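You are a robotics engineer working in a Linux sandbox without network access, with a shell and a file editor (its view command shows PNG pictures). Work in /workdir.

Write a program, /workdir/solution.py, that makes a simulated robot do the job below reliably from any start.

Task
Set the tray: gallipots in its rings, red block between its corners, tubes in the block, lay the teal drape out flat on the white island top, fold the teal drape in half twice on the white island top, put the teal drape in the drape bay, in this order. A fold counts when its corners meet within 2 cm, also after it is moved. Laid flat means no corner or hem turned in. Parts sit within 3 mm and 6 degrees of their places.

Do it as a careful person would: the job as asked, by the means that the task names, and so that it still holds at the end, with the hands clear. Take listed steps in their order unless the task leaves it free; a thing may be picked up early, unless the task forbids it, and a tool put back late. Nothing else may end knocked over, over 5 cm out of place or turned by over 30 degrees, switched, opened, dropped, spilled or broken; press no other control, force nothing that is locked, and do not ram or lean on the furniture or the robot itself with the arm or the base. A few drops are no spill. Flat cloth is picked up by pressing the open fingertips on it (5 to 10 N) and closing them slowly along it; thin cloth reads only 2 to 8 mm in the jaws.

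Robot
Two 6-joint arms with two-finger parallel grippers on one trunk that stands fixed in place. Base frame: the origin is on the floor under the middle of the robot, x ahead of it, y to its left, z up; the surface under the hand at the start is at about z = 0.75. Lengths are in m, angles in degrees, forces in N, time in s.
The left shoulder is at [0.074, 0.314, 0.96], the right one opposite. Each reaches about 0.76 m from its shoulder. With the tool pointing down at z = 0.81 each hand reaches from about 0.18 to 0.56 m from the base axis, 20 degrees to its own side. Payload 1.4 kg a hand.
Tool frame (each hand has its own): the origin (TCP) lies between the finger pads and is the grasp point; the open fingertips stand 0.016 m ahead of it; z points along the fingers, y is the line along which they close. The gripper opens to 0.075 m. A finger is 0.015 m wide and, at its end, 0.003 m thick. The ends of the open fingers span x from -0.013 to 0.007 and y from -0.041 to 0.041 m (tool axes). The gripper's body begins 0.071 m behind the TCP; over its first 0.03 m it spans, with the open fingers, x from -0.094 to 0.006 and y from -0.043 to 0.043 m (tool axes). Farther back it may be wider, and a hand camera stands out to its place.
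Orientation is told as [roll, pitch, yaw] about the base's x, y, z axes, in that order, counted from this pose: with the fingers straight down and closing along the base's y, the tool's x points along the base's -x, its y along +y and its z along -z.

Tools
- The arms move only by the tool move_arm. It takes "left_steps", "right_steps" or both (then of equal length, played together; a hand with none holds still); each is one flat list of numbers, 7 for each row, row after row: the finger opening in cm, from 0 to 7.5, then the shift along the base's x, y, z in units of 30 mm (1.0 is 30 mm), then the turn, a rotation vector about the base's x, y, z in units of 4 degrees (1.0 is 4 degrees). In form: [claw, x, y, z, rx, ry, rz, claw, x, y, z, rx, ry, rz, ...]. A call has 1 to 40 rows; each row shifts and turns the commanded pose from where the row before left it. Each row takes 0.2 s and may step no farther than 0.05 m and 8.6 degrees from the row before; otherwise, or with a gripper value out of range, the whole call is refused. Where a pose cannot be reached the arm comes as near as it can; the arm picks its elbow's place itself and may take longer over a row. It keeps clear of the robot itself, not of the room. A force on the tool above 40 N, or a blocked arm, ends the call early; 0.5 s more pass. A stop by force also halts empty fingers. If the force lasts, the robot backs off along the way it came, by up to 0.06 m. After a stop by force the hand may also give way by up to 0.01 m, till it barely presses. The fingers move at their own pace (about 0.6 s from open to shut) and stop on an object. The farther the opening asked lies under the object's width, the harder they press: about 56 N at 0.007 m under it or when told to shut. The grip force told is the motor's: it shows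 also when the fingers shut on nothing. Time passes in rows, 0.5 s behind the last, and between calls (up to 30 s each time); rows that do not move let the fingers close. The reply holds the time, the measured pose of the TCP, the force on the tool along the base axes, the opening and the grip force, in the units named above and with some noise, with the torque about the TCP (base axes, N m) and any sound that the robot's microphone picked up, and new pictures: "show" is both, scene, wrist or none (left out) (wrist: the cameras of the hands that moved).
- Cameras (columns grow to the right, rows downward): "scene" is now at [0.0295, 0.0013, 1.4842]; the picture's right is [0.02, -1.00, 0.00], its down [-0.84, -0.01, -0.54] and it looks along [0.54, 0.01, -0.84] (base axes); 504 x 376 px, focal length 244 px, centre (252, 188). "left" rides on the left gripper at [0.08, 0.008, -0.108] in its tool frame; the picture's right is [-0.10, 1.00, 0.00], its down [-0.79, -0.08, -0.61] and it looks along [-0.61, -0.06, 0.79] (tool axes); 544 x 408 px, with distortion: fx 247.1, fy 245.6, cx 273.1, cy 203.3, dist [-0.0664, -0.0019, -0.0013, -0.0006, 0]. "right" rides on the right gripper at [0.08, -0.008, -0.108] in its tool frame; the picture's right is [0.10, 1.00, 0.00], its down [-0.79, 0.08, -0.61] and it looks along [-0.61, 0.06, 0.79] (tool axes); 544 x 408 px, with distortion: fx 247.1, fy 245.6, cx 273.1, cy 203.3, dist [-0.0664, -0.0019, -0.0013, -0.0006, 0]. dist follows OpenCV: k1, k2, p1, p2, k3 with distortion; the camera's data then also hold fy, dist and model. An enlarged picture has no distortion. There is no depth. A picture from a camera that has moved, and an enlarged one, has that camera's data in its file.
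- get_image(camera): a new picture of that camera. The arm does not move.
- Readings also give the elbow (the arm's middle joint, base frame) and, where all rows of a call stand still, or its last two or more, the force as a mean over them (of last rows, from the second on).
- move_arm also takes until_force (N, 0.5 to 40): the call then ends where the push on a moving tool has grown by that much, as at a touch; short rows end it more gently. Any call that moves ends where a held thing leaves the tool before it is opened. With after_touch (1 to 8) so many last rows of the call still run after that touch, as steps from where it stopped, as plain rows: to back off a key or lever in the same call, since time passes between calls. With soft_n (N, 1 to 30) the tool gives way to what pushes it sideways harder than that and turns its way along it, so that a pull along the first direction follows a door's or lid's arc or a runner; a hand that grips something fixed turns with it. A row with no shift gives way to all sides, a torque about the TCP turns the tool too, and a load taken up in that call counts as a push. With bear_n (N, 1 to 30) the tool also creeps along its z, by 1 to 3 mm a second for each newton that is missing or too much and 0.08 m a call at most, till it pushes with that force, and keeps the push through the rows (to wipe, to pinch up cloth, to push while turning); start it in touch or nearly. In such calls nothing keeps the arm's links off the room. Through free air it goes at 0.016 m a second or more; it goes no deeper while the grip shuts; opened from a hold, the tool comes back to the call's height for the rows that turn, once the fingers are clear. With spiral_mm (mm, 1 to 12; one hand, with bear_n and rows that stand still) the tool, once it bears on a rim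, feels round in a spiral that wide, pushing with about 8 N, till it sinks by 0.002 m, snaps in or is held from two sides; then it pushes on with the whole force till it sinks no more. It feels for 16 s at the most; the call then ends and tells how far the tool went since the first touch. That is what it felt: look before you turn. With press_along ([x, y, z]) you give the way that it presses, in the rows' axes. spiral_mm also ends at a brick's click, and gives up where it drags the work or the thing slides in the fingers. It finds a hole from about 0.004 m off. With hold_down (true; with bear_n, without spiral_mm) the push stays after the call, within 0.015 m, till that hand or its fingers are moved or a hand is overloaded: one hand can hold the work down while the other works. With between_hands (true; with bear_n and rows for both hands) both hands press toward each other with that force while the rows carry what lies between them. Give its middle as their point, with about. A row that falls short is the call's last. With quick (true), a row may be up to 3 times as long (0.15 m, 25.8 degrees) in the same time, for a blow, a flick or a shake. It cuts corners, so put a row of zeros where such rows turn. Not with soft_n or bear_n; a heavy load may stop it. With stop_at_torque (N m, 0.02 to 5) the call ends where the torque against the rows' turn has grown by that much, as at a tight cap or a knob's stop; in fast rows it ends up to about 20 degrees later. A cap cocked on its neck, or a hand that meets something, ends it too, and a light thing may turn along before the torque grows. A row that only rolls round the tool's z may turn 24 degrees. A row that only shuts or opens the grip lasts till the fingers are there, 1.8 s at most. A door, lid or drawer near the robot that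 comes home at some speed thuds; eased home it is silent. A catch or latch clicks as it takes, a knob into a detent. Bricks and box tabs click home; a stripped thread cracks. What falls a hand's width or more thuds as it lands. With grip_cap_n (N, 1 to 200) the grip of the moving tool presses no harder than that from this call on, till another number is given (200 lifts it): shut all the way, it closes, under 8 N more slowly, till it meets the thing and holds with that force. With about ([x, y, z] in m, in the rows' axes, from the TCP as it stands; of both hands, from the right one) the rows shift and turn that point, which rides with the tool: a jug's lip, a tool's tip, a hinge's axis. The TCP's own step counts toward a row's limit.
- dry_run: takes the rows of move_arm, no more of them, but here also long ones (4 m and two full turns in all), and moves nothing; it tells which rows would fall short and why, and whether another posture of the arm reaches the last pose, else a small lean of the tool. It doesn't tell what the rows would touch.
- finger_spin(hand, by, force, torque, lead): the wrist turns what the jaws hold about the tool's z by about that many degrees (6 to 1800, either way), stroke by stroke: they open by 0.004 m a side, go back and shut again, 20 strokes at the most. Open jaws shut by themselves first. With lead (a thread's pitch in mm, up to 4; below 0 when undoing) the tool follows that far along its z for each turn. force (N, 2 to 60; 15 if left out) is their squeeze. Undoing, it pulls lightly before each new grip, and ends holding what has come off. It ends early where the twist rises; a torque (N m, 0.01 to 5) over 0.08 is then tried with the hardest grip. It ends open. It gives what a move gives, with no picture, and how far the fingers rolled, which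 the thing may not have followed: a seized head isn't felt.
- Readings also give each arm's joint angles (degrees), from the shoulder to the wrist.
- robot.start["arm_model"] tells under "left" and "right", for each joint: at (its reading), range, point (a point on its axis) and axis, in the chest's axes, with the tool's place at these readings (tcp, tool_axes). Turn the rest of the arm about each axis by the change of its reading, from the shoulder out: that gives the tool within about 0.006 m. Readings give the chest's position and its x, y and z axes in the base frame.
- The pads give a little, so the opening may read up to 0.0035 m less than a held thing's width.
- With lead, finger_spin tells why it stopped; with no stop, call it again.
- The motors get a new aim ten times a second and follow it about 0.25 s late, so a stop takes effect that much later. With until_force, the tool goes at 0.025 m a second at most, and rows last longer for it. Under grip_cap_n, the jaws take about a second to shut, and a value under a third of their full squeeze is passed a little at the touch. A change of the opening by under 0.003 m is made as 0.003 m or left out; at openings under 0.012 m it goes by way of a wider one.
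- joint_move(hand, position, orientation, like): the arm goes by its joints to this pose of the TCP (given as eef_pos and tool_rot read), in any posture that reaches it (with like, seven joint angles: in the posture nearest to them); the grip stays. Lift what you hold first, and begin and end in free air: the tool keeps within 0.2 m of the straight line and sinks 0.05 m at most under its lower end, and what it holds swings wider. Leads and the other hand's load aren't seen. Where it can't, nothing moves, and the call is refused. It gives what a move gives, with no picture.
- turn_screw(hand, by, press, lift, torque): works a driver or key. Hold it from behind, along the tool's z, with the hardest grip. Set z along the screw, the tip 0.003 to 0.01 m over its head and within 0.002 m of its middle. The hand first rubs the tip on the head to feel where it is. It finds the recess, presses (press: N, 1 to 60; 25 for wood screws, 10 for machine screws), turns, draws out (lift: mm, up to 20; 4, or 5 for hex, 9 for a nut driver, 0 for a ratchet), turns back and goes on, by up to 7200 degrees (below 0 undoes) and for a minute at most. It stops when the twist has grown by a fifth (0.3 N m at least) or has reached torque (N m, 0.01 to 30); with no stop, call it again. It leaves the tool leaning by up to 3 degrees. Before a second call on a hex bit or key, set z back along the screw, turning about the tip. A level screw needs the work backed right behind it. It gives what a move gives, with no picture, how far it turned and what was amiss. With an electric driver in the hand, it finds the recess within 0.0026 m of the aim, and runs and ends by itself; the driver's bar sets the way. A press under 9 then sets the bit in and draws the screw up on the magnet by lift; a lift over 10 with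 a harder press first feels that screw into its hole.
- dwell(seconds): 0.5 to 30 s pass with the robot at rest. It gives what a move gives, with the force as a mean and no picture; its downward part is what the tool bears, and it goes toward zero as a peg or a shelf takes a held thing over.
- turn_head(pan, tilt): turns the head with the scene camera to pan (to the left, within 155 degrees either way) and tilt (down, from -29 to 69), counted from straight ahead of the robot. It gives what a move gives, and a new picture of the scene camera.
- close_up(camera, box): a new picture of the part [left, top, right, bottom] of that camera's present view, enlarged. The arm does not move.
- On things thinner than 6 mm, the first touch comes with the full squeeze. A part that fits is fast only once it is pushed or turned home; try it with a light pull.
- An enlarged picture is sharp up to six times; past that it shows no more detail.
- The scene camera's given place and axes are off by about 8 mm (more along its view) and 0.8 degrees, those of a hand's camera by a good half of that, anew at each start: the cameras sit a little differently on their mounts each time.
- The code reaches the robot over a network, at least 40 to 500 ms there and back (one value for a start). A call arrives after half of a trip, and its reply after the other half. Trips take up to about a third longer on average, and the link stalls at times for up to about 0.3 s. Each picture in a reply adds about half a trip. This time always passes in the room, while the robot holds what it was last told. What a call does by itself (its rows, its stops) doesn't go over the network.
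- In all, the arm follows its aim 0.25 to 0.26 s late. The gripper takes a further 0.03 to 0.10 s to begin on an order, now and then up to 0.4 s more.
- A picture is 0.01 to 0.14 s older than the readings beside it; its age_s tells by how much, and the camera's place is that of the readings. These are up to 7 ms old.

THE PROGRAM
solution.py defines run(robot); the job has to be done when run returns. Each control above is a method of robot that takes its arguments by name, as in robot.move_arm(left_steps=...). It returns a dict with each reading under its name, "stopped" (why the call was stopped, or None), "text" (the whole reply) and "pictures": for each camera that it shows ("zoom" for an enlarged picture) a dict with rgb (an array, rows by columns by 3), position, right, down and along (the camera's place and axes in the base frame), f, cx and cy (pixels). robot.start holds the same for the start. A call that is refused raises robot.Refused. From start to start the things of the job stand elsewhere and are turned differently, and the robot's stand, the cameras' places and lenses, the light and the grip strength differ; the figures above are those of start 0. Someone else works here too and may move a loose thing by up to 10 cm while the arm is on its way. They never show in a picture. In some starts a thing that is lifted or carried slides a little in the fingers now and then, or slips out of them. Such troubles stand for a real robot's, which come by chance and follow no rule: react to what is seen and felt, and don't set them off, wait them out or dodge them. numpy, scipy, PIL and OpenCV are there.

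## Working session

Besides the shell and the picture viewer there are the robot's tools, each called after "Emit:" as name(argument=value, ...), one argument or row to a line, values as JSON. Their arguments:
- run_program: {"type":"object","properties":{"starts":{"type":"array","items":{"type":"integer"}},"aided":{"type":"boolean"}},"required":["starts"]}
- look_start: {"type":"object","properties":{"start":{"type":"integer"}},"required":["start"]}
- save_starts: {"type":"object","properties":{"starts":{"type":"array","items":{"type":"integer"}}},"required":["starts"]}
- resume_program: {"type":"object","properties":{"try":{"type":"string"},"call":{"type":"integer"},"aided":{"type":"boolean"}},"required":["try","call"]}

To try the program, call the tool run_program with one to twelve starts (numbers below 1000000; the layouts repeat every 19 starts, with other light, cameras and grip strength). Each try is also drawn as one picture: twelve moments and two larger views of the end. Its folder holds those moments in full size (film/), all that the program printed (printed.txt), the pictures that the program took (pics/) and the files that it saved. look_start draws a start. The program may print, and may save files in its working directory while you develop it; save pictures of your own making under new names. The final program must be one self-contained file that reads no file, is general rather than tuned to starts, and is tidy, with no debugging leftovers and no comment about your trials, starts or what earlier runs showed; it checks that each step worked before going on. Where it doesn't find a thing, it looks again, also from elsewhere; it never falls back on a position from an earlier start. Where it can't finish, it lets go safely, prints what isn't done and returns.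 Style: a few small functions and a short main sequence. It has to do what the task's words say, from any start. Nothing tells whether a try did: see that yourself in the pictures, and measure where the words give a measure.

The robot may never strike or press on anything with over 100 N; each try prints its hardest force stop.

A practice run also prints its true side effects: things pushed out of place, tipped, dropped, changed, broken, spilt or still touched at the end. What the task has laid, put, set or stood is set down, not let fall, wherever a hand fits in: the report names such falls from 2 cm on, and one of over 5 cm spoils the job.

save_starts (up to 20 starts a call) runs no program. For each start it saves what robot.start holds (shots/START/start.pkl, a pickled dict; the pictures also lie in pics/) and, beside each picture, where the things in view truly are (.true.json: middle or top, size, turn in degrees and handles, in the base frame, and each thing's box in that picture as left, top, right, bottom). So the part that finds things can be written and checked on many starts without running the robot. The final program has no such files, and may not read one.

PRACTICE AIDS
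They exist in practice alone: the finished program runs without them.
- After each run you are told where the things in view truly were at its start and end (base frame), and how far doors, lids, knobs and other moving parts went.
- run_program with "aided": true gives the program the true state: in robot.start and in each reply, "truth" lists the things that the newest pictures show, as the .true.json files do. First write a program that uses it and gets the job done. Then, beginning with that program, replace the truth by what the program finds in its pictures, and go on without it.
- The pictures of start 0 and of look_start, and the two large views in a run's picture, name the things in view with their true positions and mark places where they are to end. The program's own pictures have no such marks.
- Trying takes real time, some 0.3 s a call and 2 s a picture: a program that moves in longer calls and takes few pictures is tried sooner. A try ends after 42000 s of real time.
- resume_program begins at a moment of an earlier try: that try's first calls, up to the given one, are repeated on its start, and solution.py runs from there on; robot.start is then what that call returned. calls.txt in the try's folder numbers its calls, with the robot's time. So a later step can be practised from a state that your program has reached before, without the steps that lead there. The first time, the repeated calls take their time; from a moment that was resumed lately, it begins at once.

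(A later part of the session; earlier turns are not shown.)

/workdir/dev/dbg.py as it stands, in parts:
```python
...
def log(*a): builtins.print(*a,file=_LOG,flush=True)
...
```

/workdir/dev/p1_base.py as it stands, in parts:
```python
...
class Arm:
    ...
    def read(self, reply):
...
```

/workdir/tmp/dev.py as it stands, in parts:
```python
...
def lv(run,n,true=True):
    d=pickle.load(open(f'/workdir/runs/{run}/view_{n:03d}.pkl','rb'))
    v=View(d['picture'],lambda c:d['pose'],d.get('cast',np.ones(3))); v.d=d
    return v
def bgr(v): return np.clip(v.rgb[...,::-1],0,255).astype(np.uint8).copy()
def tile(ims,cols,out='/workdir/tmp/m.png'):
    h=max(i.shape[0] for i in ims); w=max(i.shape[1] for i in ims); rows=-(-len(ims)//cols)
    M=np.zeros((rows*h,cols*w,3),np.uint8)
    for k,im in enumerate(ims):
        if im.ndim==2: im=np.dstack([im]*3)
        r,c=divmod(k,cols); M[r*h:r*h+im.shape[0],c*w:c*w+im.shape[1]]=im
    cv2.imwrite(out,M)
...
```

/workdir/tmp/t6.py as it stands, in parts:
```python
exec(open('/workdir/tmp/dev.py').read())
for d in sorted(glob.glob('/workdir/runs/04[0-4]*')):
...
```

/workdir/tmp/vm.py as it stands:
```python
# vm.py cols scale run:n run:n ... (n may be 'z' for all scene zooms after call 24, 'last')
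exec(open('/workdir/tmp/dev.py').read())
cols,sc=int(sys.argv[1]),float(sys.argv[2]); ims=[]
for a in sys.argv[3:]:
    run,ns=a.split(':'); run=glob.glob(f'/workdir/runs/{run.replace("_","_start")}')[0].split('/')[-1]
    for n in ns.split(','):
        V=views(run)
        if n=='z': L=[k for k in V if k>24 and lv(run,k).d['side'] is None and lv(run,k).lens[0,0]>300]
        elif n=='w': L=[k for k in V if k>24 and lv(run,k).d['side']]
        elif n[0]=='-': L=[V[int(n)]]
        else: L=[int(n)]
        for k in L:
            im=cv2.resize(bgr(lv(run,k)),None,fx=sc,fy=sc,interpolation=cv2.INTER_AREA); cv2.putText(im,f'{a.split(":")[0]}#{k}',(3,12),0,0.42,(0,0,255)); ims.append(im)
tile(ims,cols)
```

Emit:
resume_program(
  try="045_start11",
  call=113,
  aided=true,
)

```text
start 11: the program ran to its end; ended at 300 s after 66 calls; force stops 0; side effects: none; picture: runs/048_start11/film.png
truly, at the start (base frame, m): steel gallipot middle [0.26, 0.421, 0.765], turned 161.0 degrees; steel gallipot middle [0.35, 0.411, 0.765], turned -94.0 degrees; red tube block middle [0.465, 0.419, 0.764], turned 109.0 degrees; flushing tube middle [0.581, 0.422, 0.794], turned -111.0 degrees; flushing tube middle [0.623, 0.407, 0.794], turned -111.0 degrees; teal drape middle [0.469, -0.171, 0.756], its own corners [[0.376, -0.021, 0.751], [0.332, -0.371, 0.751], [0.543, -0.3, 0.751], [0.587, 0.035, 0.751]], 47% lying open; white island top top [0.475, -0.115, 0.75], turned -90.0 degrees; drape bay top [0.486, 0.23, 0.754], turned -90.0 degrees; transfer tray middle [0.428, 0.23, 0.76], turned -90.0 degrees; white tube stand middle [0.602, 0.414, 0.763], turned -111.0 degrees; island labels drawer middle [0.36, 0.165, 0.617], slid to 0.0 (shut 0.0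, open 0.361)
truly, at the end (base frame, m): steel gallipot middle [0.26, 0.421, 0.765], turned 161.0 degrees; steel gallipot middle [0.35, 0.411, 0.765], turned -94.0 degrees; red tube block middle [0.465, 0.419, 0.764], turned 109.0 degrees; flushing tube middle [0.581, 0.422, 0.794], turned -111.0 degrees; flushing tube middle [0.623, 0.407, 0.794], turned -111.0 degrees; teal drape middle [0.402, -0.167, 0.757], its own corners [[0.536, -0.165, 0.768], [0.466, -0.307, 0.756], [0.462, -0.316, 0.751], [0.532, -0.022, 0.754]], 42% lying open; white island top top [0.475, -0.115, 0.75], turned -90.0 degrees; drape bay top [0.486, 0.23, 0.754], turned -90.0 degrees; island denuding drawer middle [0.36, -0.445, 0.617], slid to 0.0 (shut 0.0, open 0.361); transfer tray middle [0.428, 0.23, 0.76], turned -90.0 degrees; island fourth cable flap middle [0.808, 0.037, 0.742], turned to -0.0 degrees (shut 0.0, open 95.0)
truly, parts that move: island labels drawer slides from 0 (shut) to 361 (open) mm: 0 at the start, 0 to 0 on the way, 0 at the end; island denuding drawer slides from 0 (shut) to 361 (open) mm: 0 at the start, 0 to 0 on the way, 0 at the end; island tissue drawer slides from 0 (shut) to 361 (open) mm: 0 at the start, 0 to 0 on the way, 0 at the end; island fourth cable flap turns from 0 (shut) to 95 (open) degrees: -0 at the start, -0 to -0 on the way, -0 at the end; island blocks drawer slides from 0 (shut) to 361 (open) mm: 0 at the start, 0 to 0 on the way, 0 at the end; island third cable flap turns from 0 (shut) to 95 (open) degrees: -0 at the start, -0 to -0 on the way, -0 at the end; yellow carry incubator lid turns from 0 (shut) to 95 (open) degrees: -0 at the start, -0 to -0 on the way, -0 at the end; yellow carry incubator latch turns from 0 (shut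) to 90 (open) degrees: 0 at the start, 0 to 0 on the way, 0 at the end
```

Emit:
resume_program(
  try="045_start14",
  call=100,
  aided=true,
)

```text
start 14: the program ran to its end; ended at 348 s after 96 calls; force stops 0; side effects: none; picture: runs/049_start14/film.png
truly, at the start (base frame, m): steel gallipot middle [0.297, 0.261, 0.765], turned -72.0 degrees; steel gallipot middle [0.381, 0.255, 0.765], turned 105.0 degrees; red tube block middle [0.491, 0.275, 0.764], turned -83.0 degrees; flushing tube middle [0.564, 0.294, 0.794], turned -93.0 degrees; flushing tube middle [0.608, 0.292, 0.794], turned -93.0 degrees; teal drape middle [0.379, -0.332, 0.756], its own corners [[0.26, -0.202, 0.751], [0.279, -0.554, 0.751], [0.473, -0.445, 0.751], [0.458, -0.109, 0.751]], 47% lying open; white island top top [0.475, -0.265, 0.75], turned -90.0 degrees; drape bay top [0.486, 0.08, 0.754], turned -90.0 degrees; transfer tray middle [0.428, 0.08, 0.76], turned -90.0 degrees; island labels drawer middle [0.36, 0.015, 0.617], slid to 0.0 (shut 0.0, open 0.361); white tube stand middle [0.586, 0.293, 0.763], turned -93.0 degrees
truly, at the end (base frame, m): steel gallipot middle [0.297, 0.261, 0.765], turned -72.0 degrees; steel gallipot middle [0.381, 0.255, 0.765], turned 105.0 degrees; red tube block middle [0.491, 0.275, 0.764], turned -83.0 degrees; flushing tube middle [0.564, 0.294, 0.794], turned -93.0 degrees; flushing tube middle [0.608, 0.292, 0.794], turned -93.0 degrees; teal drape middle [0.385, -0.276, 0.754], its own corners [[0.496, -0.132, 0.771], [0.473, -0.44, 0.758], [0.471, -0.43, 0.752], [0.48, -0.107, 0.751]], 47% lying open; white island top top [0.475, -0.265, 0.75], turned -90.0 degrees; drape bay top [0.486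, 0.08, 0.754], turned -90.0 degrees; transfer tray middle [0.428, 0.08, 0.76], turned -90.0 degrees; island labels drawer middle [0.36, 0.015, 0.617], slid to 0.0 (shut 0.0, open 0.361); island fourth cable flap middle [0.808, -0.112, 0.742], turned to -0.0 degrees (shut 0.0, open 95.0); white tube stand middle [0.586, 0.293, 0.763], turned -93.0 degrees
truly, parts that move: island labels drawer slides from 0 (shut) to 361 (open) mm: 0 at the start, 0 to 0 on the way, 0 at the end; island denuding drawer slides from 0 (shut) to 361 (open) mm: 0 at the start, 0 to 0 on the way, 0 at the end; island tissue drawer slides from 0 (shut) to 361 (open) mm: 0 at the start, 0 to 0 on the way, 0 at the end; island fourth cable flap turns from 0 (shut) to 95 (open) degrees: -0 at the start, -0 to -0 on the way, -0 at the end; island third cable flap turns from 0 (shut) to 95 (open) degrees: -0 at the start, -0 to -0 on the way, -0 at the end; island blocks drawer slides from 0 (shut) to 361 (open) mm: 0 at the start, 0 to 0 on the way, 0 at the end
```

```bash
cd /workdir; for d in runs/04[6-9]*; do echo $d; grep "NOTE T" $d/log.txt | cut -c8-; done; python3 - <<'E'
exec(open('/workdir/tmp/dev.py').read())
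import re
ims=[]
for run in ['046_start9','047_start4','049_start14']:
    for l in open(f'runs/{run}/log.txt'):
        m=re.match(r'NOTE T (\w+) (\d) .* w ([\d.]+) .* n (\d+)',l)
        if m:
            v=lv(run,int(m.group(4))); im=bgr(v); g=np.clip((im/255.)**0.8*255,0,255).astype(np.uint8)
            c=cv2.resize(g[70:260,165:385],None,fx=1.1,fy=1.1,interpolation=cv2.INTER_CUBIC)
            cv2.putText(c,f"{run[9:]} {m.group(1)} s{m.group(2)} {m.group(3)}",(3,14),0,0.45,(0,0,255)); ims.append(c)
tile(ims,6)
E
```

```text
runs/046_start9
ADside 0 tilt 4.9 lean 0 w 0.0032 left 0.0 z [61, 43] e0 8.0 n 110
BCside 1 tilt 6.8 lean 0 w 0.0021 left 0.0 z [46, 41] e0 7.0 n 121
mid 2 tilt 5.7 lean 0 w 0.0021 left 0.0 z [] e0  n 132
Lside 3 tilt 9.9 lean 0 w 0.0019 left 0.0 z [] e0  n 143
Rside 4 tilt 9.2 lean 0 w 0.0019 left 0.2 z [] e0  n 154
q1 5 tilt 3.1 lean 0 w 0.0021 left 0.0 z [] e0  n 167
q3 6 tilt 6.1 lean 0 w 0.0027 left 0.0 z [] e0  n 178
ADhem 7 tilt 4.6 lean 0 w 0.0015 left 0.0 z [30, 3] e0 -11.0 n 189
runs/047_start4
ADside 1 tilt 7.0 lean 10 w 0.0019 left 1.0 z [56, 1] e0 -4.0 n 112
BCside 2 tilt 5.3 lean 0 w 0.0023 left 0.0 z [58, 45] e0 15.0 n 123
mid 3 tilt 10.1 lean 0 w 0.0017 left 0.0 z [] e0  n 134
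Lside 4 tilt 8.9 lean 0 w 0.0017 left 0.0 z [] e0  n 145
Rside 5 tilt 3.0 lean 0 w 0.0019 left 1.0 z [] e0  n 156
q1 6 tilt 5.6 lean 0 w 0.0025 left 0.0 z [] e0  n 167
q3 7 tilt 4.8 lean 0 w 0.0029 left 0.0 z [] e0  n 178
ADhem 0 tilt 4.7 lean 0 w 0.0027 left 0.0 z [42, 1] e0 -15.0 n 189
runs/048_start11
ADside 2 tilt 4.5 lean 15 w 0.0018 left 0.9 z [56, 1] e0 -1.0 n 123
FAILED 0 a place is out of the right arm's reach
BCside 3 tilt 9.0 lean 0 w 0.0022 left 0.0 z [39, 42] e0 19.0 n 133
mid 4 tilt 9.5 lean -5 w 0.0 left 1.0 z [] e0  n 144
FAILED 3 a place is out of the right arm's reach
Rside 6 tilt 4.9 lean 0 w 0.0019 left 0.0 z [] e0  n 161
FAILED 5 the drape is out of the right arm's reach
q3 0 tilt 5.3 lean 0 w 0.0028 left 0.0 z [] e0  n 173
FAILED 7 the drape is out of the right arm's reach
runs/049_start14
ADside 4 tilt 9.4 lean 0 w 0.0022 left 0.1 z [55, 1] e0 10.0 n 112
BCside 5 tilt 3.5 lean 0 w 0.0032 left 0.0 z [53, 46] e0 11.0 n 123
mid 6 tilt 6.9 lean 0 w 0.0038 left 0.0 z [] e0  n 134
Lside 7 tilt 4.7 lean 0 w 0.0048 left 0.0 z [] e0  n 145
Rside 0 tilt 5.3 lean 0 w 0.0026 left 0.0 z [] e0  n 156
q1 1 tilt 7.2 lean 0 w 0.0026 left 1.0 z [] e0  n 167
q3 2 tilt 5.7 lean 0 w 0.0026 left 0.0 z [] e0  n 178
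ADhem 3 tilt 9.5 lean 0 w 0.0022 left 0.0 z [56, 1] e0 -42.0 n 191
```

View /workdir/tmp/m.png

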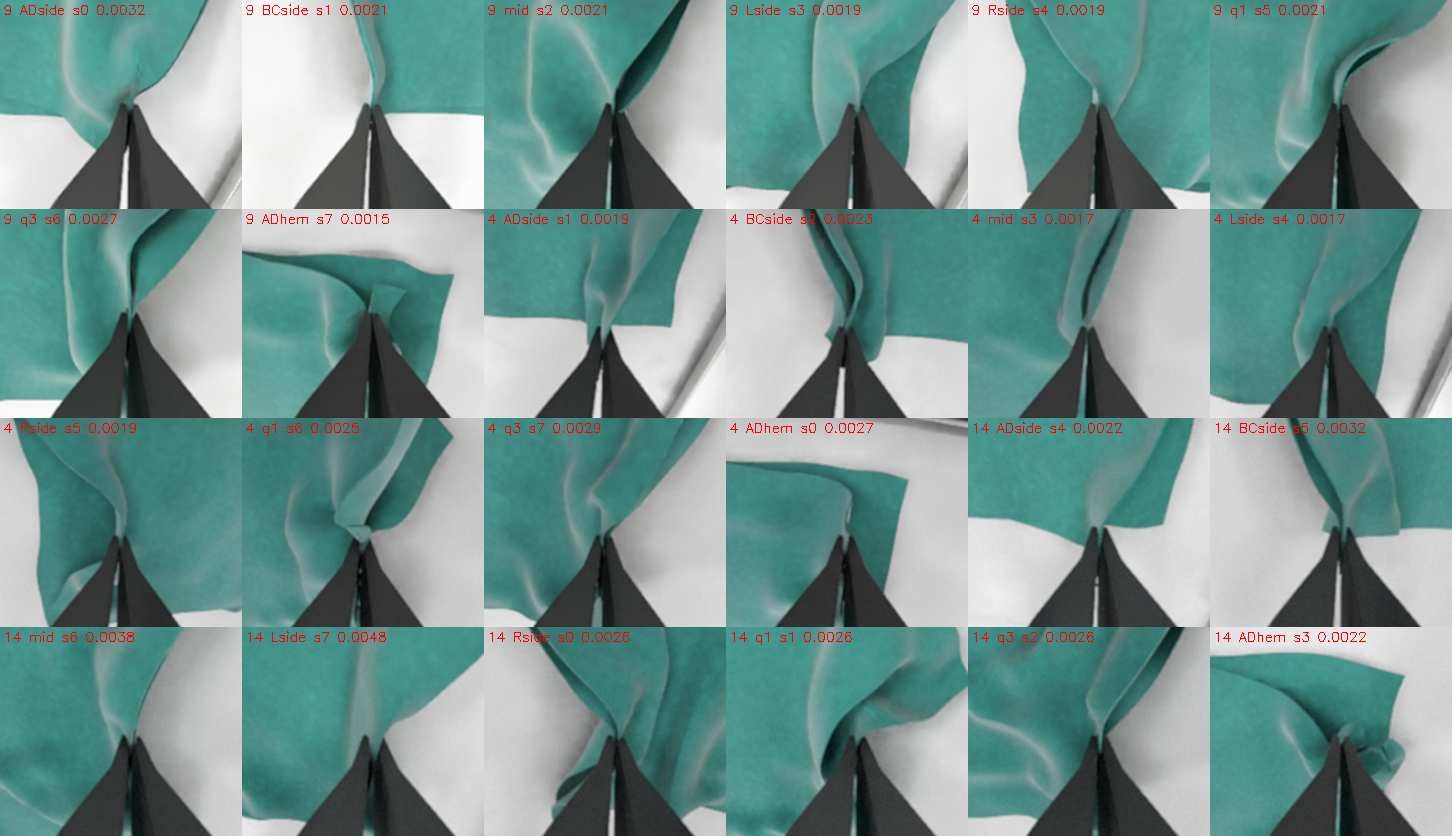

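```bash
cd /workdir
grep -A40 "NOTE twisted \[" runs/045_start14/log.txt | grep -v "^DRAPE" | cut -c1-210 | sed -E 's/err \[[^]]*\]\[[^]]*\]//' | head -34; python3 tmp/vm.py 4 0.7 045_14:-8,-7,-6,-5,-4,-3,-2,-1
```

```text
NOTE twisted [[-2, 7, 12], [-3, 17, 17], [-162, 204, 0]]
#176 turn_head t=339.6 {'pan': -6, 'tilt': 58}
#177 close_up t=None {'camera': 'scene', 'box': [248, 164, 337, 231]}
#178 move_arm t=345.7 | l n=23 at [ 0.4115 -0.0548  0.8354]  F[-4.5  4.6 -0.4] w=0.0432 g=0.1 
#179 get_image t=None {'camera': 'left'} taken
#180 move_arm t=347.8 | l n=4 at [ 0.4286 -0.0562  0.7794]  F[-4.3  4.4  1.1] w=0.0432 g=0.1 
#181 move_arm t=350.0 | l n=7 at [ 0.4303 -0.0565  0.7676]  F[-1.6 -1.  13.6] w=0.0429 g=0.0 
NOTE press left -0.0041 lean 20 off 0.0009 J3 70
#182 move_arm t=351.4 | l n=2 at [ 0.4258 -0.0509  0.7703]  F[-1.7  1.4 -0.2] w=0.0432 g=0.0 
#183 move_arm t=353.7 | l n=7 at [ 0.4264 -0.0566  0.7636]  F[-3.2  3.  12.4] w=0.0429 g=0.1 
NOTE press left -0.0001 lean 20 off 0.0012 J3 70
#184 move_arm t=355.9 | l n=7 at [ 0.4259 -0.044   0.7622]  F[-2.8  9.7 12.8] w=0.0032 g=52.0 
#185 move_arm t=357.7 | l n=5 at [ 0.4228 -0.0579  0.7678]  F[ 1.8 -0.2 -4.9] w=0.0029 g=52.0 
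NOTE scoop left 0.0029 taken 0.0362 reach 0.0697
NOTE probe held
#186 get_image t=None {'camera': 'scene'} taken
#187 close_up t=None {'camera': 'scene', 'box': [240, 158, 337, 230]}
#188 move_arm t=361.5 | l n=10 at [ 0.4645 -0.0394  0.8489]  F[-7.8  4.4 -8.1] w=0.0042 g=52.6 
NOTE probe up
#189 get_image t=None {'camera': 'scene'} taken
#190 close_up t=None {'camera': 'scene', 'box': [241, 158, 333, 226]}
#191 move_arm t=366.9 | l n=18 at [0.4767 0.1376 0.7955]  F[-0.1 -6.9 -0.7] w=0.0035 g=51.1  heard: thud, thud, thud, thud
NOTE probe in
#192 get_image t=None {'camera': 'scene'} taken
#193 close_up t=None {'camera': 'scene', 'box': [241, 158, 333, 227]}
#194 move_arm t=368.8 | l n=1 at [0.4766 0.1493 0.7815]  F[ 2.9 -2.9 -2. ] w=0.0032 g=51.6 
#195 move_arm t=371.0 | l n=7 at [0.4759 0.1476 0.7743]  F[-3.6  0.   7.3] w=0.0035 g=52.1 
NOTE touch left -0.0017 [-0.0009  0.01  ] roll -17.0
#196 move_arm t=372.9 | l n=3 at [0.4804 0.1764 0.7819]  F[ 1.  -0.5 -1.3] w=0.0397 g=0.0 
#197 move_arm t=374.8 | l n=5 at [0.4841 0.1848 0.8697]  F[-0.4 -0.6 -3.1] w=0.0397 g=0.1 
#198 move_arm t=378.8 | l n=16 at [0.177  0.5379 0.9413]  F[ 1.8 -0.9 -0.2] w=0.0397 g=0.1 
#199 turn_head t=380.1 {'pan': -6, 'tilt': 58}
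#200 close_up t=None {'camera': 'scene', 'box': [249, 164, 338, 231]}
NOTE bay flat False sides [0.2276 0.2085 0.1956 0.1358] AB DC AD BC AC BD [11, 255, 241, 14, 24, 249]
```

View /workdir/tmp/m.png

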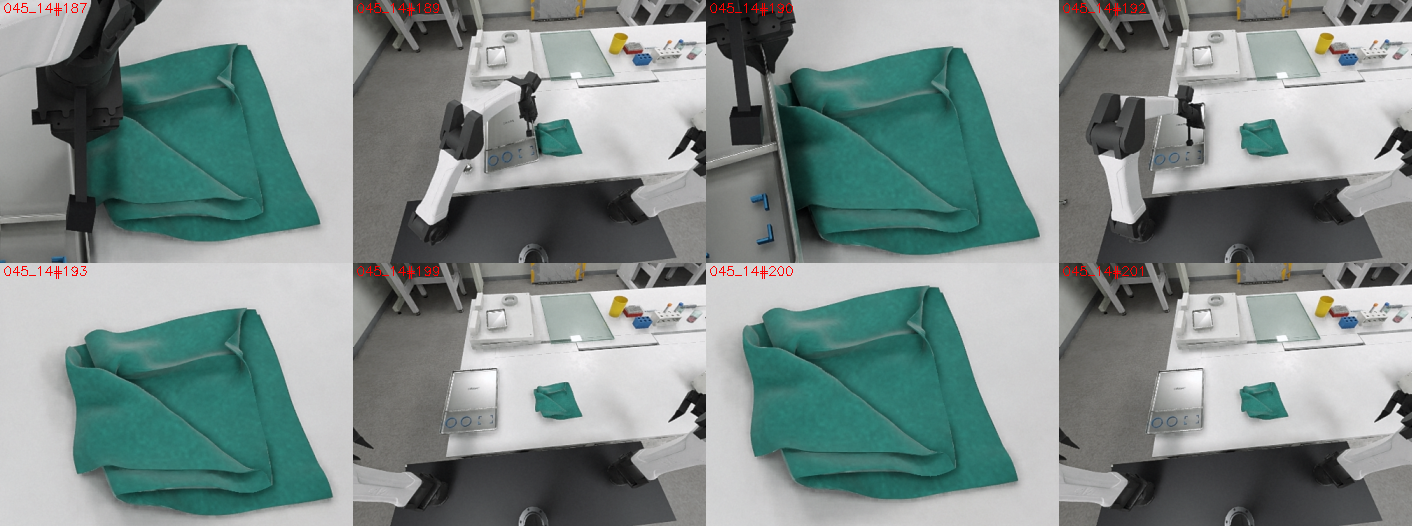

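```bash
cd /workdir && cat b.sh r.sh && wc -l dev/*.py && cat dev/p1_base.py
```

```text
#!/bin/bash
# development build: parts + debug hooks + experiment
cd /workdir; cat dev/p[0-9]_*.py dev/dbg.py "$@" > solution.py; python3 -m py_compile solution.py && date
#!/bin/bash
# resume build: r.sh RUN1,RUN2 DUMPNAME files...
cd /workdir; python3 - "$1" "$2" <<'PY'
import sys,base64,pickle
L=[]
for r in sys.argv[1].split(','):
    b=open(f'runs/{r}/{sys.argv[2]}.pkl','rb').read(); L.append(base64.b64encode(b)); print(r,'resume at call',pickle.loads(b)['n'])
open('tmp/state.py','w').write(f'STATE={L!r}\n')
PY
shift; shift; ./b.sh tmp/state.py "$@"
   153 dev/c0.py
    59 dev/c1.py
    62 dev/c2.py
    30 dev/c3.py
    20 dev/c4.py
    60 dev/c5.py
    43 dev/c6.py
    57 dev/c7.py
    46 dev/d0.py
    68 dev/dbg.py
    29 dev/e1.py
    18 dev/e10.py
    46 dev/e11.py
    24 dev/e12.py
     4 dev/e13.py
     9 dev/e14.py
    20 dev/e15.py
    13 dev/e16.py
    14 dev/e17.py
    16 dev/e18.py
    13 dev/e19.py
    27 dev/e2.py
    25 dev/e20.py
    13 dev/e21.py
    42 dev/e22.py
    25 dev/e3.py
    23 dev/e4.py
    25 dev/e5.py
    17 dev/e6.py
    17 dev/e7.py
     4 dev/e8.py
    22 dev/e9.py
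    72 dev/lib0.py
   446 dev/p1_base.py
   250 dev/p2_calib.py
    90 dev/p4_drape_sight.py
   294 dev/p5_drape.py
   106 dev/y0.py
    92 dev/z0.py
   104 dev/z1.py
  2498 total
"""Sets the transfer tray, then spreads the teal drape, folds it twice and lays it in its bay."""
import cv2
import numpy as np
from scipy.optimize import least_squares
from scipy.spatial.transform import Rotation

TOP = 0.75                     # height of the island top
FLOOR = TOP + 0.004            # height of the tray's floor
UP = np.array([0.0, 0.0, 1.0])
FINGERS_DOWN = np.diag([-1.0, 1.0, -1.0])
OPEN = 0.075


class Failed(Exception):
    """A step did not work, and trying again has not helped."""


class Slipped(Failed):
    """A thing has left its place or the fingers; the step can begin again."""


# ---------------------------------------------------------------- geometry

def turn(vector):
    return cv2.Rodrigues(np.asarray(vector, float))[0]


def turn_between(a, b):
    return Rotation.from_matrix(b[:3, :3] @ a[:3, :3].T).as_rotvec()


def frame(origin, axes=np.eye(3)):
    pose = np.eye(4)
    pose[:3, :3], pose[:3, 3] = axes, origin
    return pose


def shifted(pose, shift, spin=(0, 0, 0)):
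    """The pose moved, and turned about its own origin, in base axes."""
    return frame(pose[:3, 3] + shift, turn(spin) @ pose[:3, :3])


def gap(a, b):
    return np.r_[b[:3, 3] - a[:3, 3], turn_between(a, b)]


def placed(pose, points):
    return np.asarray(points, float) @ pose[:3, :3].T + pose[:3, 3]


def level(xy, z):
    return np.array([xy[0], xy[1], z])


def unit(vector):
    return vector / np.linalg.norm(vector, axis=-1, keepdims=True)


def heading(vector):
    return np.degrees(np.arctan2(vector[1], vector[0]))


def toward(yaw):
    return np.array([np.cos(np.radians(yaw)), np.sin(np.radians(yaw)), 0.0])


def wrapped(angle, period=360):
    return (angle + period / 2) % period - period / 2


def hand_pose(point, yaw, lean=0.0):
    """Tool pose with a level closing line, the fingers leaning towards yaw."""
    return frame(point, turn(UP * np.radians(yaw)) @ turn([0, -np.radians(lean), 0]) @ FINGERS_DOWN)


class View:
    """A picture with its camera: `told` is the camera's pose as read, `pose` the corrected one."""

    def __init__(self, picture, correct, cast):
        axes = np.stack([picture["right"], picture["down"], picture["along"]], axis=1)
        self.told = frame(picture["position"], Rotation.from_matrix(axes).as_matrix())
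        self.correct = correct
        self.refresh()
        self.lens = np.array([[picture["f"], 0, picture["cx"] - 0.5],
                              [0, picture.get("fy", picture["f"]), picture["cy"] - 0.5], [0, 0, 1]])
        self.dist = np.array(picture.get("dist", np.zeros(5)), float)
        self.rgb = (picture["rgb"] / cast).astype(np.float32)
        self.size = np.array(self.rgb.shape[1::-1])

    def refresh(self):
        self.pose = self.correct(self.told)

    @property
    def origin(self):
        return self.pose[:3, 3]

    def project(self, points):
        local = placed(np.linalg.inv(self.pose), points)
        flat = local[..., :2] / np.maximum(local[..., 2:], 1e-3)
        x, y = np.moveaxis(np.clip(flat, -1.6, 1.6), -1, 0)
        k1, k2, p1, p2, k3 = self.dist
        r2 = x * x + y * y
        k = 1 + r2 * (k1 + r2 * (k2 + r2 * k3))
        bent = [x * k + 2 * p1 * x * y + p2 * (r2 + 2 * x * x), y * k + 2 * p2 * x * y + p1 * (r2 + 2 * y * y)]
        return np.stack(bent, axis=-1) * self.lens.diagonal()[:2] + self.lens[:2, 2]

    def local_rays(self, pixels):
        pixels = np.asarray(pixels, float).reshape(-1, 1, 2)
        if not len(pixels):
            return np.zeros((0, 3))
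        flat = cv2.undistortPointsIter(pixels, self.lens, self.dist, None, None, (3, 20, 1e-6))[:, 0]
        return np.c_[flat, np.ones(len(flat))]

    def rays(self, pixels):
        return self.local_rays(pixels) @ self.pose[:3, :3].T

    def on_level(self, pixels, z):
        return meet_level(self.origin, self.rays(pixels), z)

    def shows(self, pixels, margin=3):
        return np.all((pixels > margin) & (pixels < self.size - 1 - margin), axis=-1)

    def sample(self, image, points):
        return sample(image, self.project(points))


def meet_level(origin, rays, z):
    return origin + rays * ((z - origin[2]) / np.minimum(rays[:, 2], -1e-6))[:, None]


def sample(image, pixels):
    """Image values at fractional pixels, which come as rows by columns by 2."""
    pixels = pixels.astype(np.float32)
    return cv2.remap(image, pixels[..., 0], pixels[..., 1], cv2.INTER_LINEAR, borderMode=cv2.BORDER_REPLICATE)


def colour_cast(rgb):
    """A camera's colour cast, judged from the lighter ones of the pixels that are nearly grey."""
    some = rgb[::4, ::4].reshape(-1, 3).astype(float)
    some = some[(some.max(1) < 250) & (some.min(1) > 0.55 * some.max(1)) & (some.min(1) > 50)]
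    if len(some) < 200:
        return np.ones(3)
    some = some[some[:, 0] >= np.median(some[:, 0])]
    return np.median(some / some.mean(1, keepdims=True), axis=0)


# ---------------------------------------------------------------- arms

JOINTS = [0, 1, 3, 4, 5, 6]                                    # the third reading is no joint
FRICTION = np.radians([0.2, 0.55, 0.45, 0.45, 0.4, 0.35])      # how far a moving joint trails its aim
STIFFNESS = np.array([80.0, 80, 80, 20, 10, 10])               # N m / rad
SAG = 0.00015                                                  # m / N by which the arm bends unread
ELBOW_BENT = np.radians(27)
STAND = np.array([0.176, 0.44, 0.858])                          # the arms keep out of this box round the robot
HAND_BALLS = np.array([[0.08, 0, -0.108, 0.026], [0.03, 0, -0.14, 0.015],          # camera and its rod
                       [-0.044, 0.018, -0.112, 0.046], [-0.044, -0.018, -0.112, 0.046],
                       [-0.01, 0.042, -0.09, 0.018], [-0.01, -0.042, -0.09, 0.018], [-0.03, 0, -0.06, 0.035]])
LINK_RADII = (0.06, 0.045, 0.04, 0.04)
NO_BALLS = np.zeros((0, 4))


class Arm:
    """Kinematics of one arm, with the errors of its joint readings and of its camera's mount."""

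    def __init__(self, side, start):
        model, chest = start["arm_model"][side], np.array(start["chest position"])
        self.side = side
        self.zero = np.radians(model["at"])[JOINTS]
        self.limits = np.radians(model["range"])[JOINTS] + np.radians([4, -4])
        self.limits[2, 0] = ELBOW_BENT
        self.points = np.array(model["point"])[JOINTS] + chest
        self.axes = unit(np.array(model["axis"])[JOINTS])
        self.tool = frame(model["tcp"] + chest, Rotation.from_matrix(np.transpose(model["tool_axes"])).as_matrix())
        self.offsets, self.mount = np.zeros(6), np.zeros(6)
        self.lead = np.array([-FRICTION, FRICTION])   # aim minus angle, turning down and up
        self.way = np.zeros(6)
        self.obstacles = NO_BALLS
        self.read(start)
        self.aim, self.opening = self.angles, OPEN

    def read(self, reply):
        axes = Rotation.from_euler("xyz", reply[self.side + "_tool_rot"], degrees=True).as_matrix()
        told = frame(reply[self.side + "_eef_pos"], axes @ FINGERS_DOWN)
        self.angles = np.radians(reply[self.side + "_joint angles"])[JOINTS]
        pose, jacobian = self.forward(self.angles)
        weight = np.array([1, 1, 1, 0.1, 0.1, 0.1])
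        self.angles = self.angles + damped_solve(jacobian * weight[:, None], gap(pose, told) * weight, 0.05)
        self.told = told
        self.width = reply[self.side + "_width"]
        self.force = np.array(reply[self.side + "_contact_force"])

    def chain(self, angles):
        """The joints' points and axes, and the tool's pose, at these joint angles."""
        chain, points, axes = np.eye(4), [], []
        for point, axis, angle in zip(self.points, self.axes, angles - self.zero):
            points.append(placed(chain, point))
            axes.append(chain[:3, :3] @ axis)
            spin = turn(axis * angle)
            chain = chain @ frame(point - spin @ point, spin)
        return np.array(points), np.array(axes), chain @ self.tool

    def forward(self, angles):
        """Tool pose and Jacobian at these joint angles."""
        points, axes, pose = self.chain(angles)
        return pose, np.vstack([np.cross(axes, pose[:3, 3] - points).T, axes.T])

    def hull(self, angles):
        """Balls, as x, y, z and radius, that cover the hand and then the arm."""
        points, _, pose = self.chain(angles)
        links = [np.c_[np.linspace(a, b, 7), np.full(7, radius)]
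                 for a, b, radius in zip(points[1:], points[2:], LINK_RADII)]
        return np.vstack([np.c_[placed(pose, HAND_BALLS[:, :3]), HAND_BALLS[:, 3]], *links])

    def solve(self, pose, angles=None):
        """Joint readings that put the tool at this true pose, and whether they reach it."""
        if angles is None:
            swing = np.radians(self.bearing(pose[:3, 3])) * self.axes[0, 2]
            angles = np.r_[swing, np.radians([25, 95, 50, 90, 0])]
        weight, miss = np.array([1, 1, 1, 0.2, 0.2, 0.2]), 0
        for _ in range(30):
            now, jacobian = self.forward(angles + self.offsets)
            error = gap(now, pose) * weight
            if np.linalg.norm(error) < 5e-5 or abs(miss - np.linalg.norm(error)) < 0.01 * miss:
                break
            miss = np.linalg.norm(error)
            step = damped_solve(jacobian * weight[:, None], error, 0.01)
            angles = np.clip(angles + step * min(1, 0.4 / np.abs(step).max()), *self.limits.T)
        return angles, np.linalg.norm(error) < 1e-3

    def strain(self, pose, other=NO_BALLS, force=0):
        """How awkward a pose is: infinite where it is out of reach or the hand has no room."""
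        angles, found = self.solve(pose)
        if not found or np.any(np.abs(angles[:, None] - self.limits) < 0.05) or self.room(angles, force) < 0:
            return np.inf
        crowding = max(0, 0.045 - ball_gap(self.hull(angles + self.offsets), other))
        return max(0, 50 - np.degrees(angles[2])) + 1500 * crowding

    def reaches(self, *poses):
        return all(self.strain(pose) < np.inf for pose in poses)

    def room(self, angles, force=0):
        """The hand's distance from the robot's stand, from the island and from what stands on it."""
        aim = angles + self.yielding(angles, -UP * force) if force else angles
        told, true = self.hull(aim)[:len(HAND_BALLS)], self.hull(angles + self.offsets)
        stand = (np.abs(told[:, :3]) - told[:, 3:] - STAND).max(1).min()
        return min(stand, (true[:, 2] - true[:, 3]).min() - TOP - 0.006, ball_gap(true, self.obstacles))

    def yielding(self, angles, push):
        """How far the joints' aims have to lie beyond their angles for the tool to push so."""
        return self.forward(angles)[1][:3].T @ push / STIFFNESS

    def bearing(self, point):
        return heading(point - self.points[0])

    def true_tool(self, angles, told, offsets):
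        return self.forward(angles + offsets)[0] @ np.linalg.inv(self.forward(angles)[0]) @ told

    @property
    def pose(self):
        return self.true_tool(self.angles, self.told, self.offsets)

    @property
    def point(self):
        return self.pose[:3, 3]

    def correct_by(self, shift):
        """Takes it that the tool truly lies shifted by so much from where it was thought to be."""
        self.offsets = self.offsets + damped_solve(self.forward(self.angles)[1], np.r_[shift, 0, 0, 0], 0.02)

    def camera_correction(self):
        """A function from the camera's told pose to its true one, for the present posture."""
        angles, told = self.angles, self.told

        def correct(camera, errors=None):
            errors = np.r_[self.offsets, self.mount] if errors is None else errors
            on_tool = shifted(np.linalg.inv(told) @ camera, errors[6:9], errors[9:])
            return self.true_tool(angles, told, errors[:6]) @ on_tool
        return correct

    def aims(self, poses, push):
        """Joint aims that follow the poses, leading friction and pushing with the given force."""
        angles, aims = self.angles, []
        for pose in poses:
            before, angles = angles, self.solve(pose, angles)[0]
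            if np.linalg.norm(self.forward(angles + self.offsets)[0][:3, 3] - pose[:3, 3]) > 0.01:
                raise Failed(f"a place is out of the {self.side} arm's reach")
            self.way = np.clip(self.way + (angles - before) / np.radians(0.06), -1, 1)
            lead = (self.lead[0] * (1 - self.way) + self.lead[1] * (1 + self.way)) / 2
            aims.append(angles + lead + self.yielding(angles, push))
        self.goal = angles
        return aims

    def learn_lead(self):
        self.aim = self.angles + np.clip(self.aim - self.angles, -0.035, 0.035)
        short = np.clip(self.goal - self.angles, -0.01, 0.01) * 0.6
        self.lead += np.outer([1, 0], short * (self.way < -0.5)) + np.outer([0, 1], short * (self.way > 0.5))
        self.lead = np.clip(self.lead, np.array([-3 * FRICTION, -FRICTION]), np.array([FRICTION, 3 * FRICTION]))

    def row(self, aim, opening):
        step = gap(self.forward(self.aim)[0], self.forward(aim)[0])
        self.aim = aim
        return [opening * 100, *(step[:3] / 0.03), *(np.degrees(step[3:]) / 4)]


def ball_gap(some, others):
    gaps = np.linalg.norm(some[:, None, :3] - others[:, :3], axis=2) - some[:, 3:] - others[:, 3]
    return gaps.min(initial=1.0)


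def damped_solve(matrix, wanted, damping):
    return matrix.T @ np.linalg.solve(matrix @ matrix.T + damping ** 2 * np.eye(len(wanted)), wanted)


def steps_needed(a, b, shift, degrees):
    step = gap(a, b)
    return max(1, int(np.ceil(max(np.linalg.norm(step[:3]) / shift, np.degrees(np.linalg.norm(step[3:])) / degrees))))


class Rig:
    """The robot: moves its arms along true poses and takes pictures with corrected cameras."""

    def __init__(self, robot):
        self.robot = robot
        self.left, self.right = self.arms = [Arm(side, robot.start) for side in ("left", "right")]
        self.head_errors = np.zeros(6)
        self.casts = {camera: colour_cast(picture["rgb"]) for camera, picture in robot.start["pictures"].items()}
        self.scene = self.view(robot.start["pictures"]["scene"])

    def other(self, arm):
        return self.right if arm is self.left else self.left

    def hull_beside(self, arm):
        other = self.other(arm)
        return other.hull(other.angles + other.offsets)

    def view(self, picture, arm=None):
        if arm:
            return View(picture, arm.camera_correction(), self.casts[arm.side])
        return View(picture, self.correct_head, self.casts["scene"])

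    def correct_head(self, camera, errors=None):
        errors = self.head_errors if errors is None else errors
        return camera @ frame(errors[:3], turn(errors[3:]))

    def call(self, tool, **arguments):
        reply = getattr(self.robot, tool)(**arguments)
        for arm in self.arms:
            if arm.side + "_eef_pos" in reply:
                arm.read(reply)
        return reply

    def look(self, arm=None):
        """A whole picture from this arm's camera, or from the head's."""
        camera = arm.side if arm else "scene"
        view = self.view(self.call("get_image", camera=camera)["pictures"][camera], arm)
        if not arm:
            self.scene = view
        return view

    def zoom(self, points, arm=None):
        """A picture from this arm's camera, or from the head's, enlarged to hold these points."""
        whole = self.look(arm) if arm else self.scene
        pixels, size = whole.project(points), whole.size
        half = size / 2 * np.clip((np.ptp(pixels, axis=0) / size).max(), 1 / 6, 1)
        middle = np.clip((pixels.min(0) + pixels.max(0)) / 2, half, size - half)
        box = [int(round(edge)) for edge in (*(middle - half), *(middle + half))]
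        return self.view(self.call("close_up", camera=arm.side if arm else "scene", box=box)["pictures"]["zoom"], arm)

    def play(self, aims, openings=None, **options):
        """Sends the arms through joint aims; returns why they were stopped, or None."""
        if self.clearance(aims) < 0.008:
            raise Failed("the arms would get in each other's way")
        rows = {arm: [] for arm in aims}
        for index in range(len(next(iter(aims.values())))):
            ends = {arm: (arm.aim, aims[arm][index]) for arm in aims}
            parts = max(steps_needed(arm.forward(a)[0], arm.forward(b)[0], 0.047, 8) for arm, (a, b) in ends.items())
            for arm, (a, b) in ends.items():
                opening = openings[arm][index] if openings else arm.opening
                rows[arm] += [arm.row(a + (b - a) * (part + 1) / parts, opening) for part in range(parts)]
                arm.opening = opening
        for first in range(0, len(next(iter(rows.values()))), 40):
            steps = {arm.side + "_steps": np.ravel(rows[arm][first:first + 40]).tolist() for arm in aims}
            reply = self.call("move_arm", **steps, **options)
            halted = [arm for arm in aims if reply["stopped"] or f"{arm.side} hand out of reach" in reply["text"]]
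            for arm in halted:
                arm.aim, arm.way = arm.angles, np.zeros(6)
            if halted:
                return reply["stopped"] or "out of reach"
        return None

    def clearance(self, aims):
        """How near the arms come to each other on their way through these joint aims."""
        count = len(next(iter(aims.values())))
        hulls = [[arm.hull(angles + arm.offsets) for angles in aims.get(arm, [arm.angles] * count)] for arm in self.arms]
        return min(map(ball_gap, *hulls))

    def move(self, paths, speed=0.18, push=(0, 0, 0), learn=True, **options):
        """Takes each arm in straight lines through its poses, all in step."""
        last, poses = {arm: arm.pose for arm in paths}, {arm: [] for arm in paths}
        for index in range(len(next(iter(paths.values())))):
            count = max(steps_needed(last[arm], paths[arm][index], speed * 0.2, 7.5) for arm in paths)
            for arm in paths:
                step = gap(last[arm], paths[arm][index])
                poses[arm] += [shifted(last[arm], step[:3] * part, step[3:] * part)
                               for part in np.arange(1, count + 1) / count]
                last[arm] = paths[arm][index]
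        stopped = self.play({arm: arm.aims(poses[arm], np.array(push)) for arm in paths}, **options)
        if learn and not stopped and not np.any(push):
            for arm in paths:
                arm.learn_lead()
        return stopped

    def travel(self, goals, **options):
        """Swings each arm through the free air to its pose, round its own base and evenly in height."""
        if not all(arm.solve(pose)[1] for arm, pose in goals.items()):
            raise Failed("a place is out of reach")
        ends = {arm: (arm.angles, arm.solve(pose)[0]) for arm, pose in goals.items()}
        count = max(max(steps_needed(arm.pose, goals[arm], 0.033, 5.5), int(np.abs(b - a).max() / 0.11))
                    for arm, (a, b) in ends.items())
        paths = {arm: [arm.forward(angles + arm.offsets)[0] for angles in np.linspace(a, b, count + 1)[1:]]
                 for arm, (a, b) in ends.items()}
        for arm, path in paths.items():
            for pose, z in zip(path, np.linspace(arm.point[2], path[-1][2, 3], count + 1)[1:]):
                pose[2, 3] = z
        return self.move(paths, speed=0.23, **options)

    def settle(self, poses, within=0.001, tries=4):
        """Repeats a move until friction leaves the tools no farther off than that."""
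        for _ in range(tries):
            off = {arm: [pose] for arm, pose in poses.items() if np.linalg.norm(pose[:3, 3] - arm.point) > within}
            if not off or self.move(off):
                break

    def press(self, arm, pose, force):
        """Presses on a surface that is expected at this pose; returns how much lower it was felt."""
        self.move({arm: [shifted(pose, UP * 0.012)]}, speed=0.1)
        stages = [(0.009, 0), (0.006, 0), (0.003, 0), (0, 0), (0, 1 / 3), (0, 2 / 3), (0, 1)]
        self.play({arm: [arm.aims([shifted(pose, UP * z)], -UP * force * part)[0] for z, part in stages]})
        lower = pose[2, 3] - arm.point[2] - force * SAG
        arm.correct_by(UP * lower)
        return lower

    def grip(self, arms, opening, steps=1, **options):
        openings = {arm: np.linspace(arm.opening, opening, steps + 1)[1:] for arm in arms}
        return self.play({arm: [arm.aim] * steps for arm in arms}, openings, **options)
```

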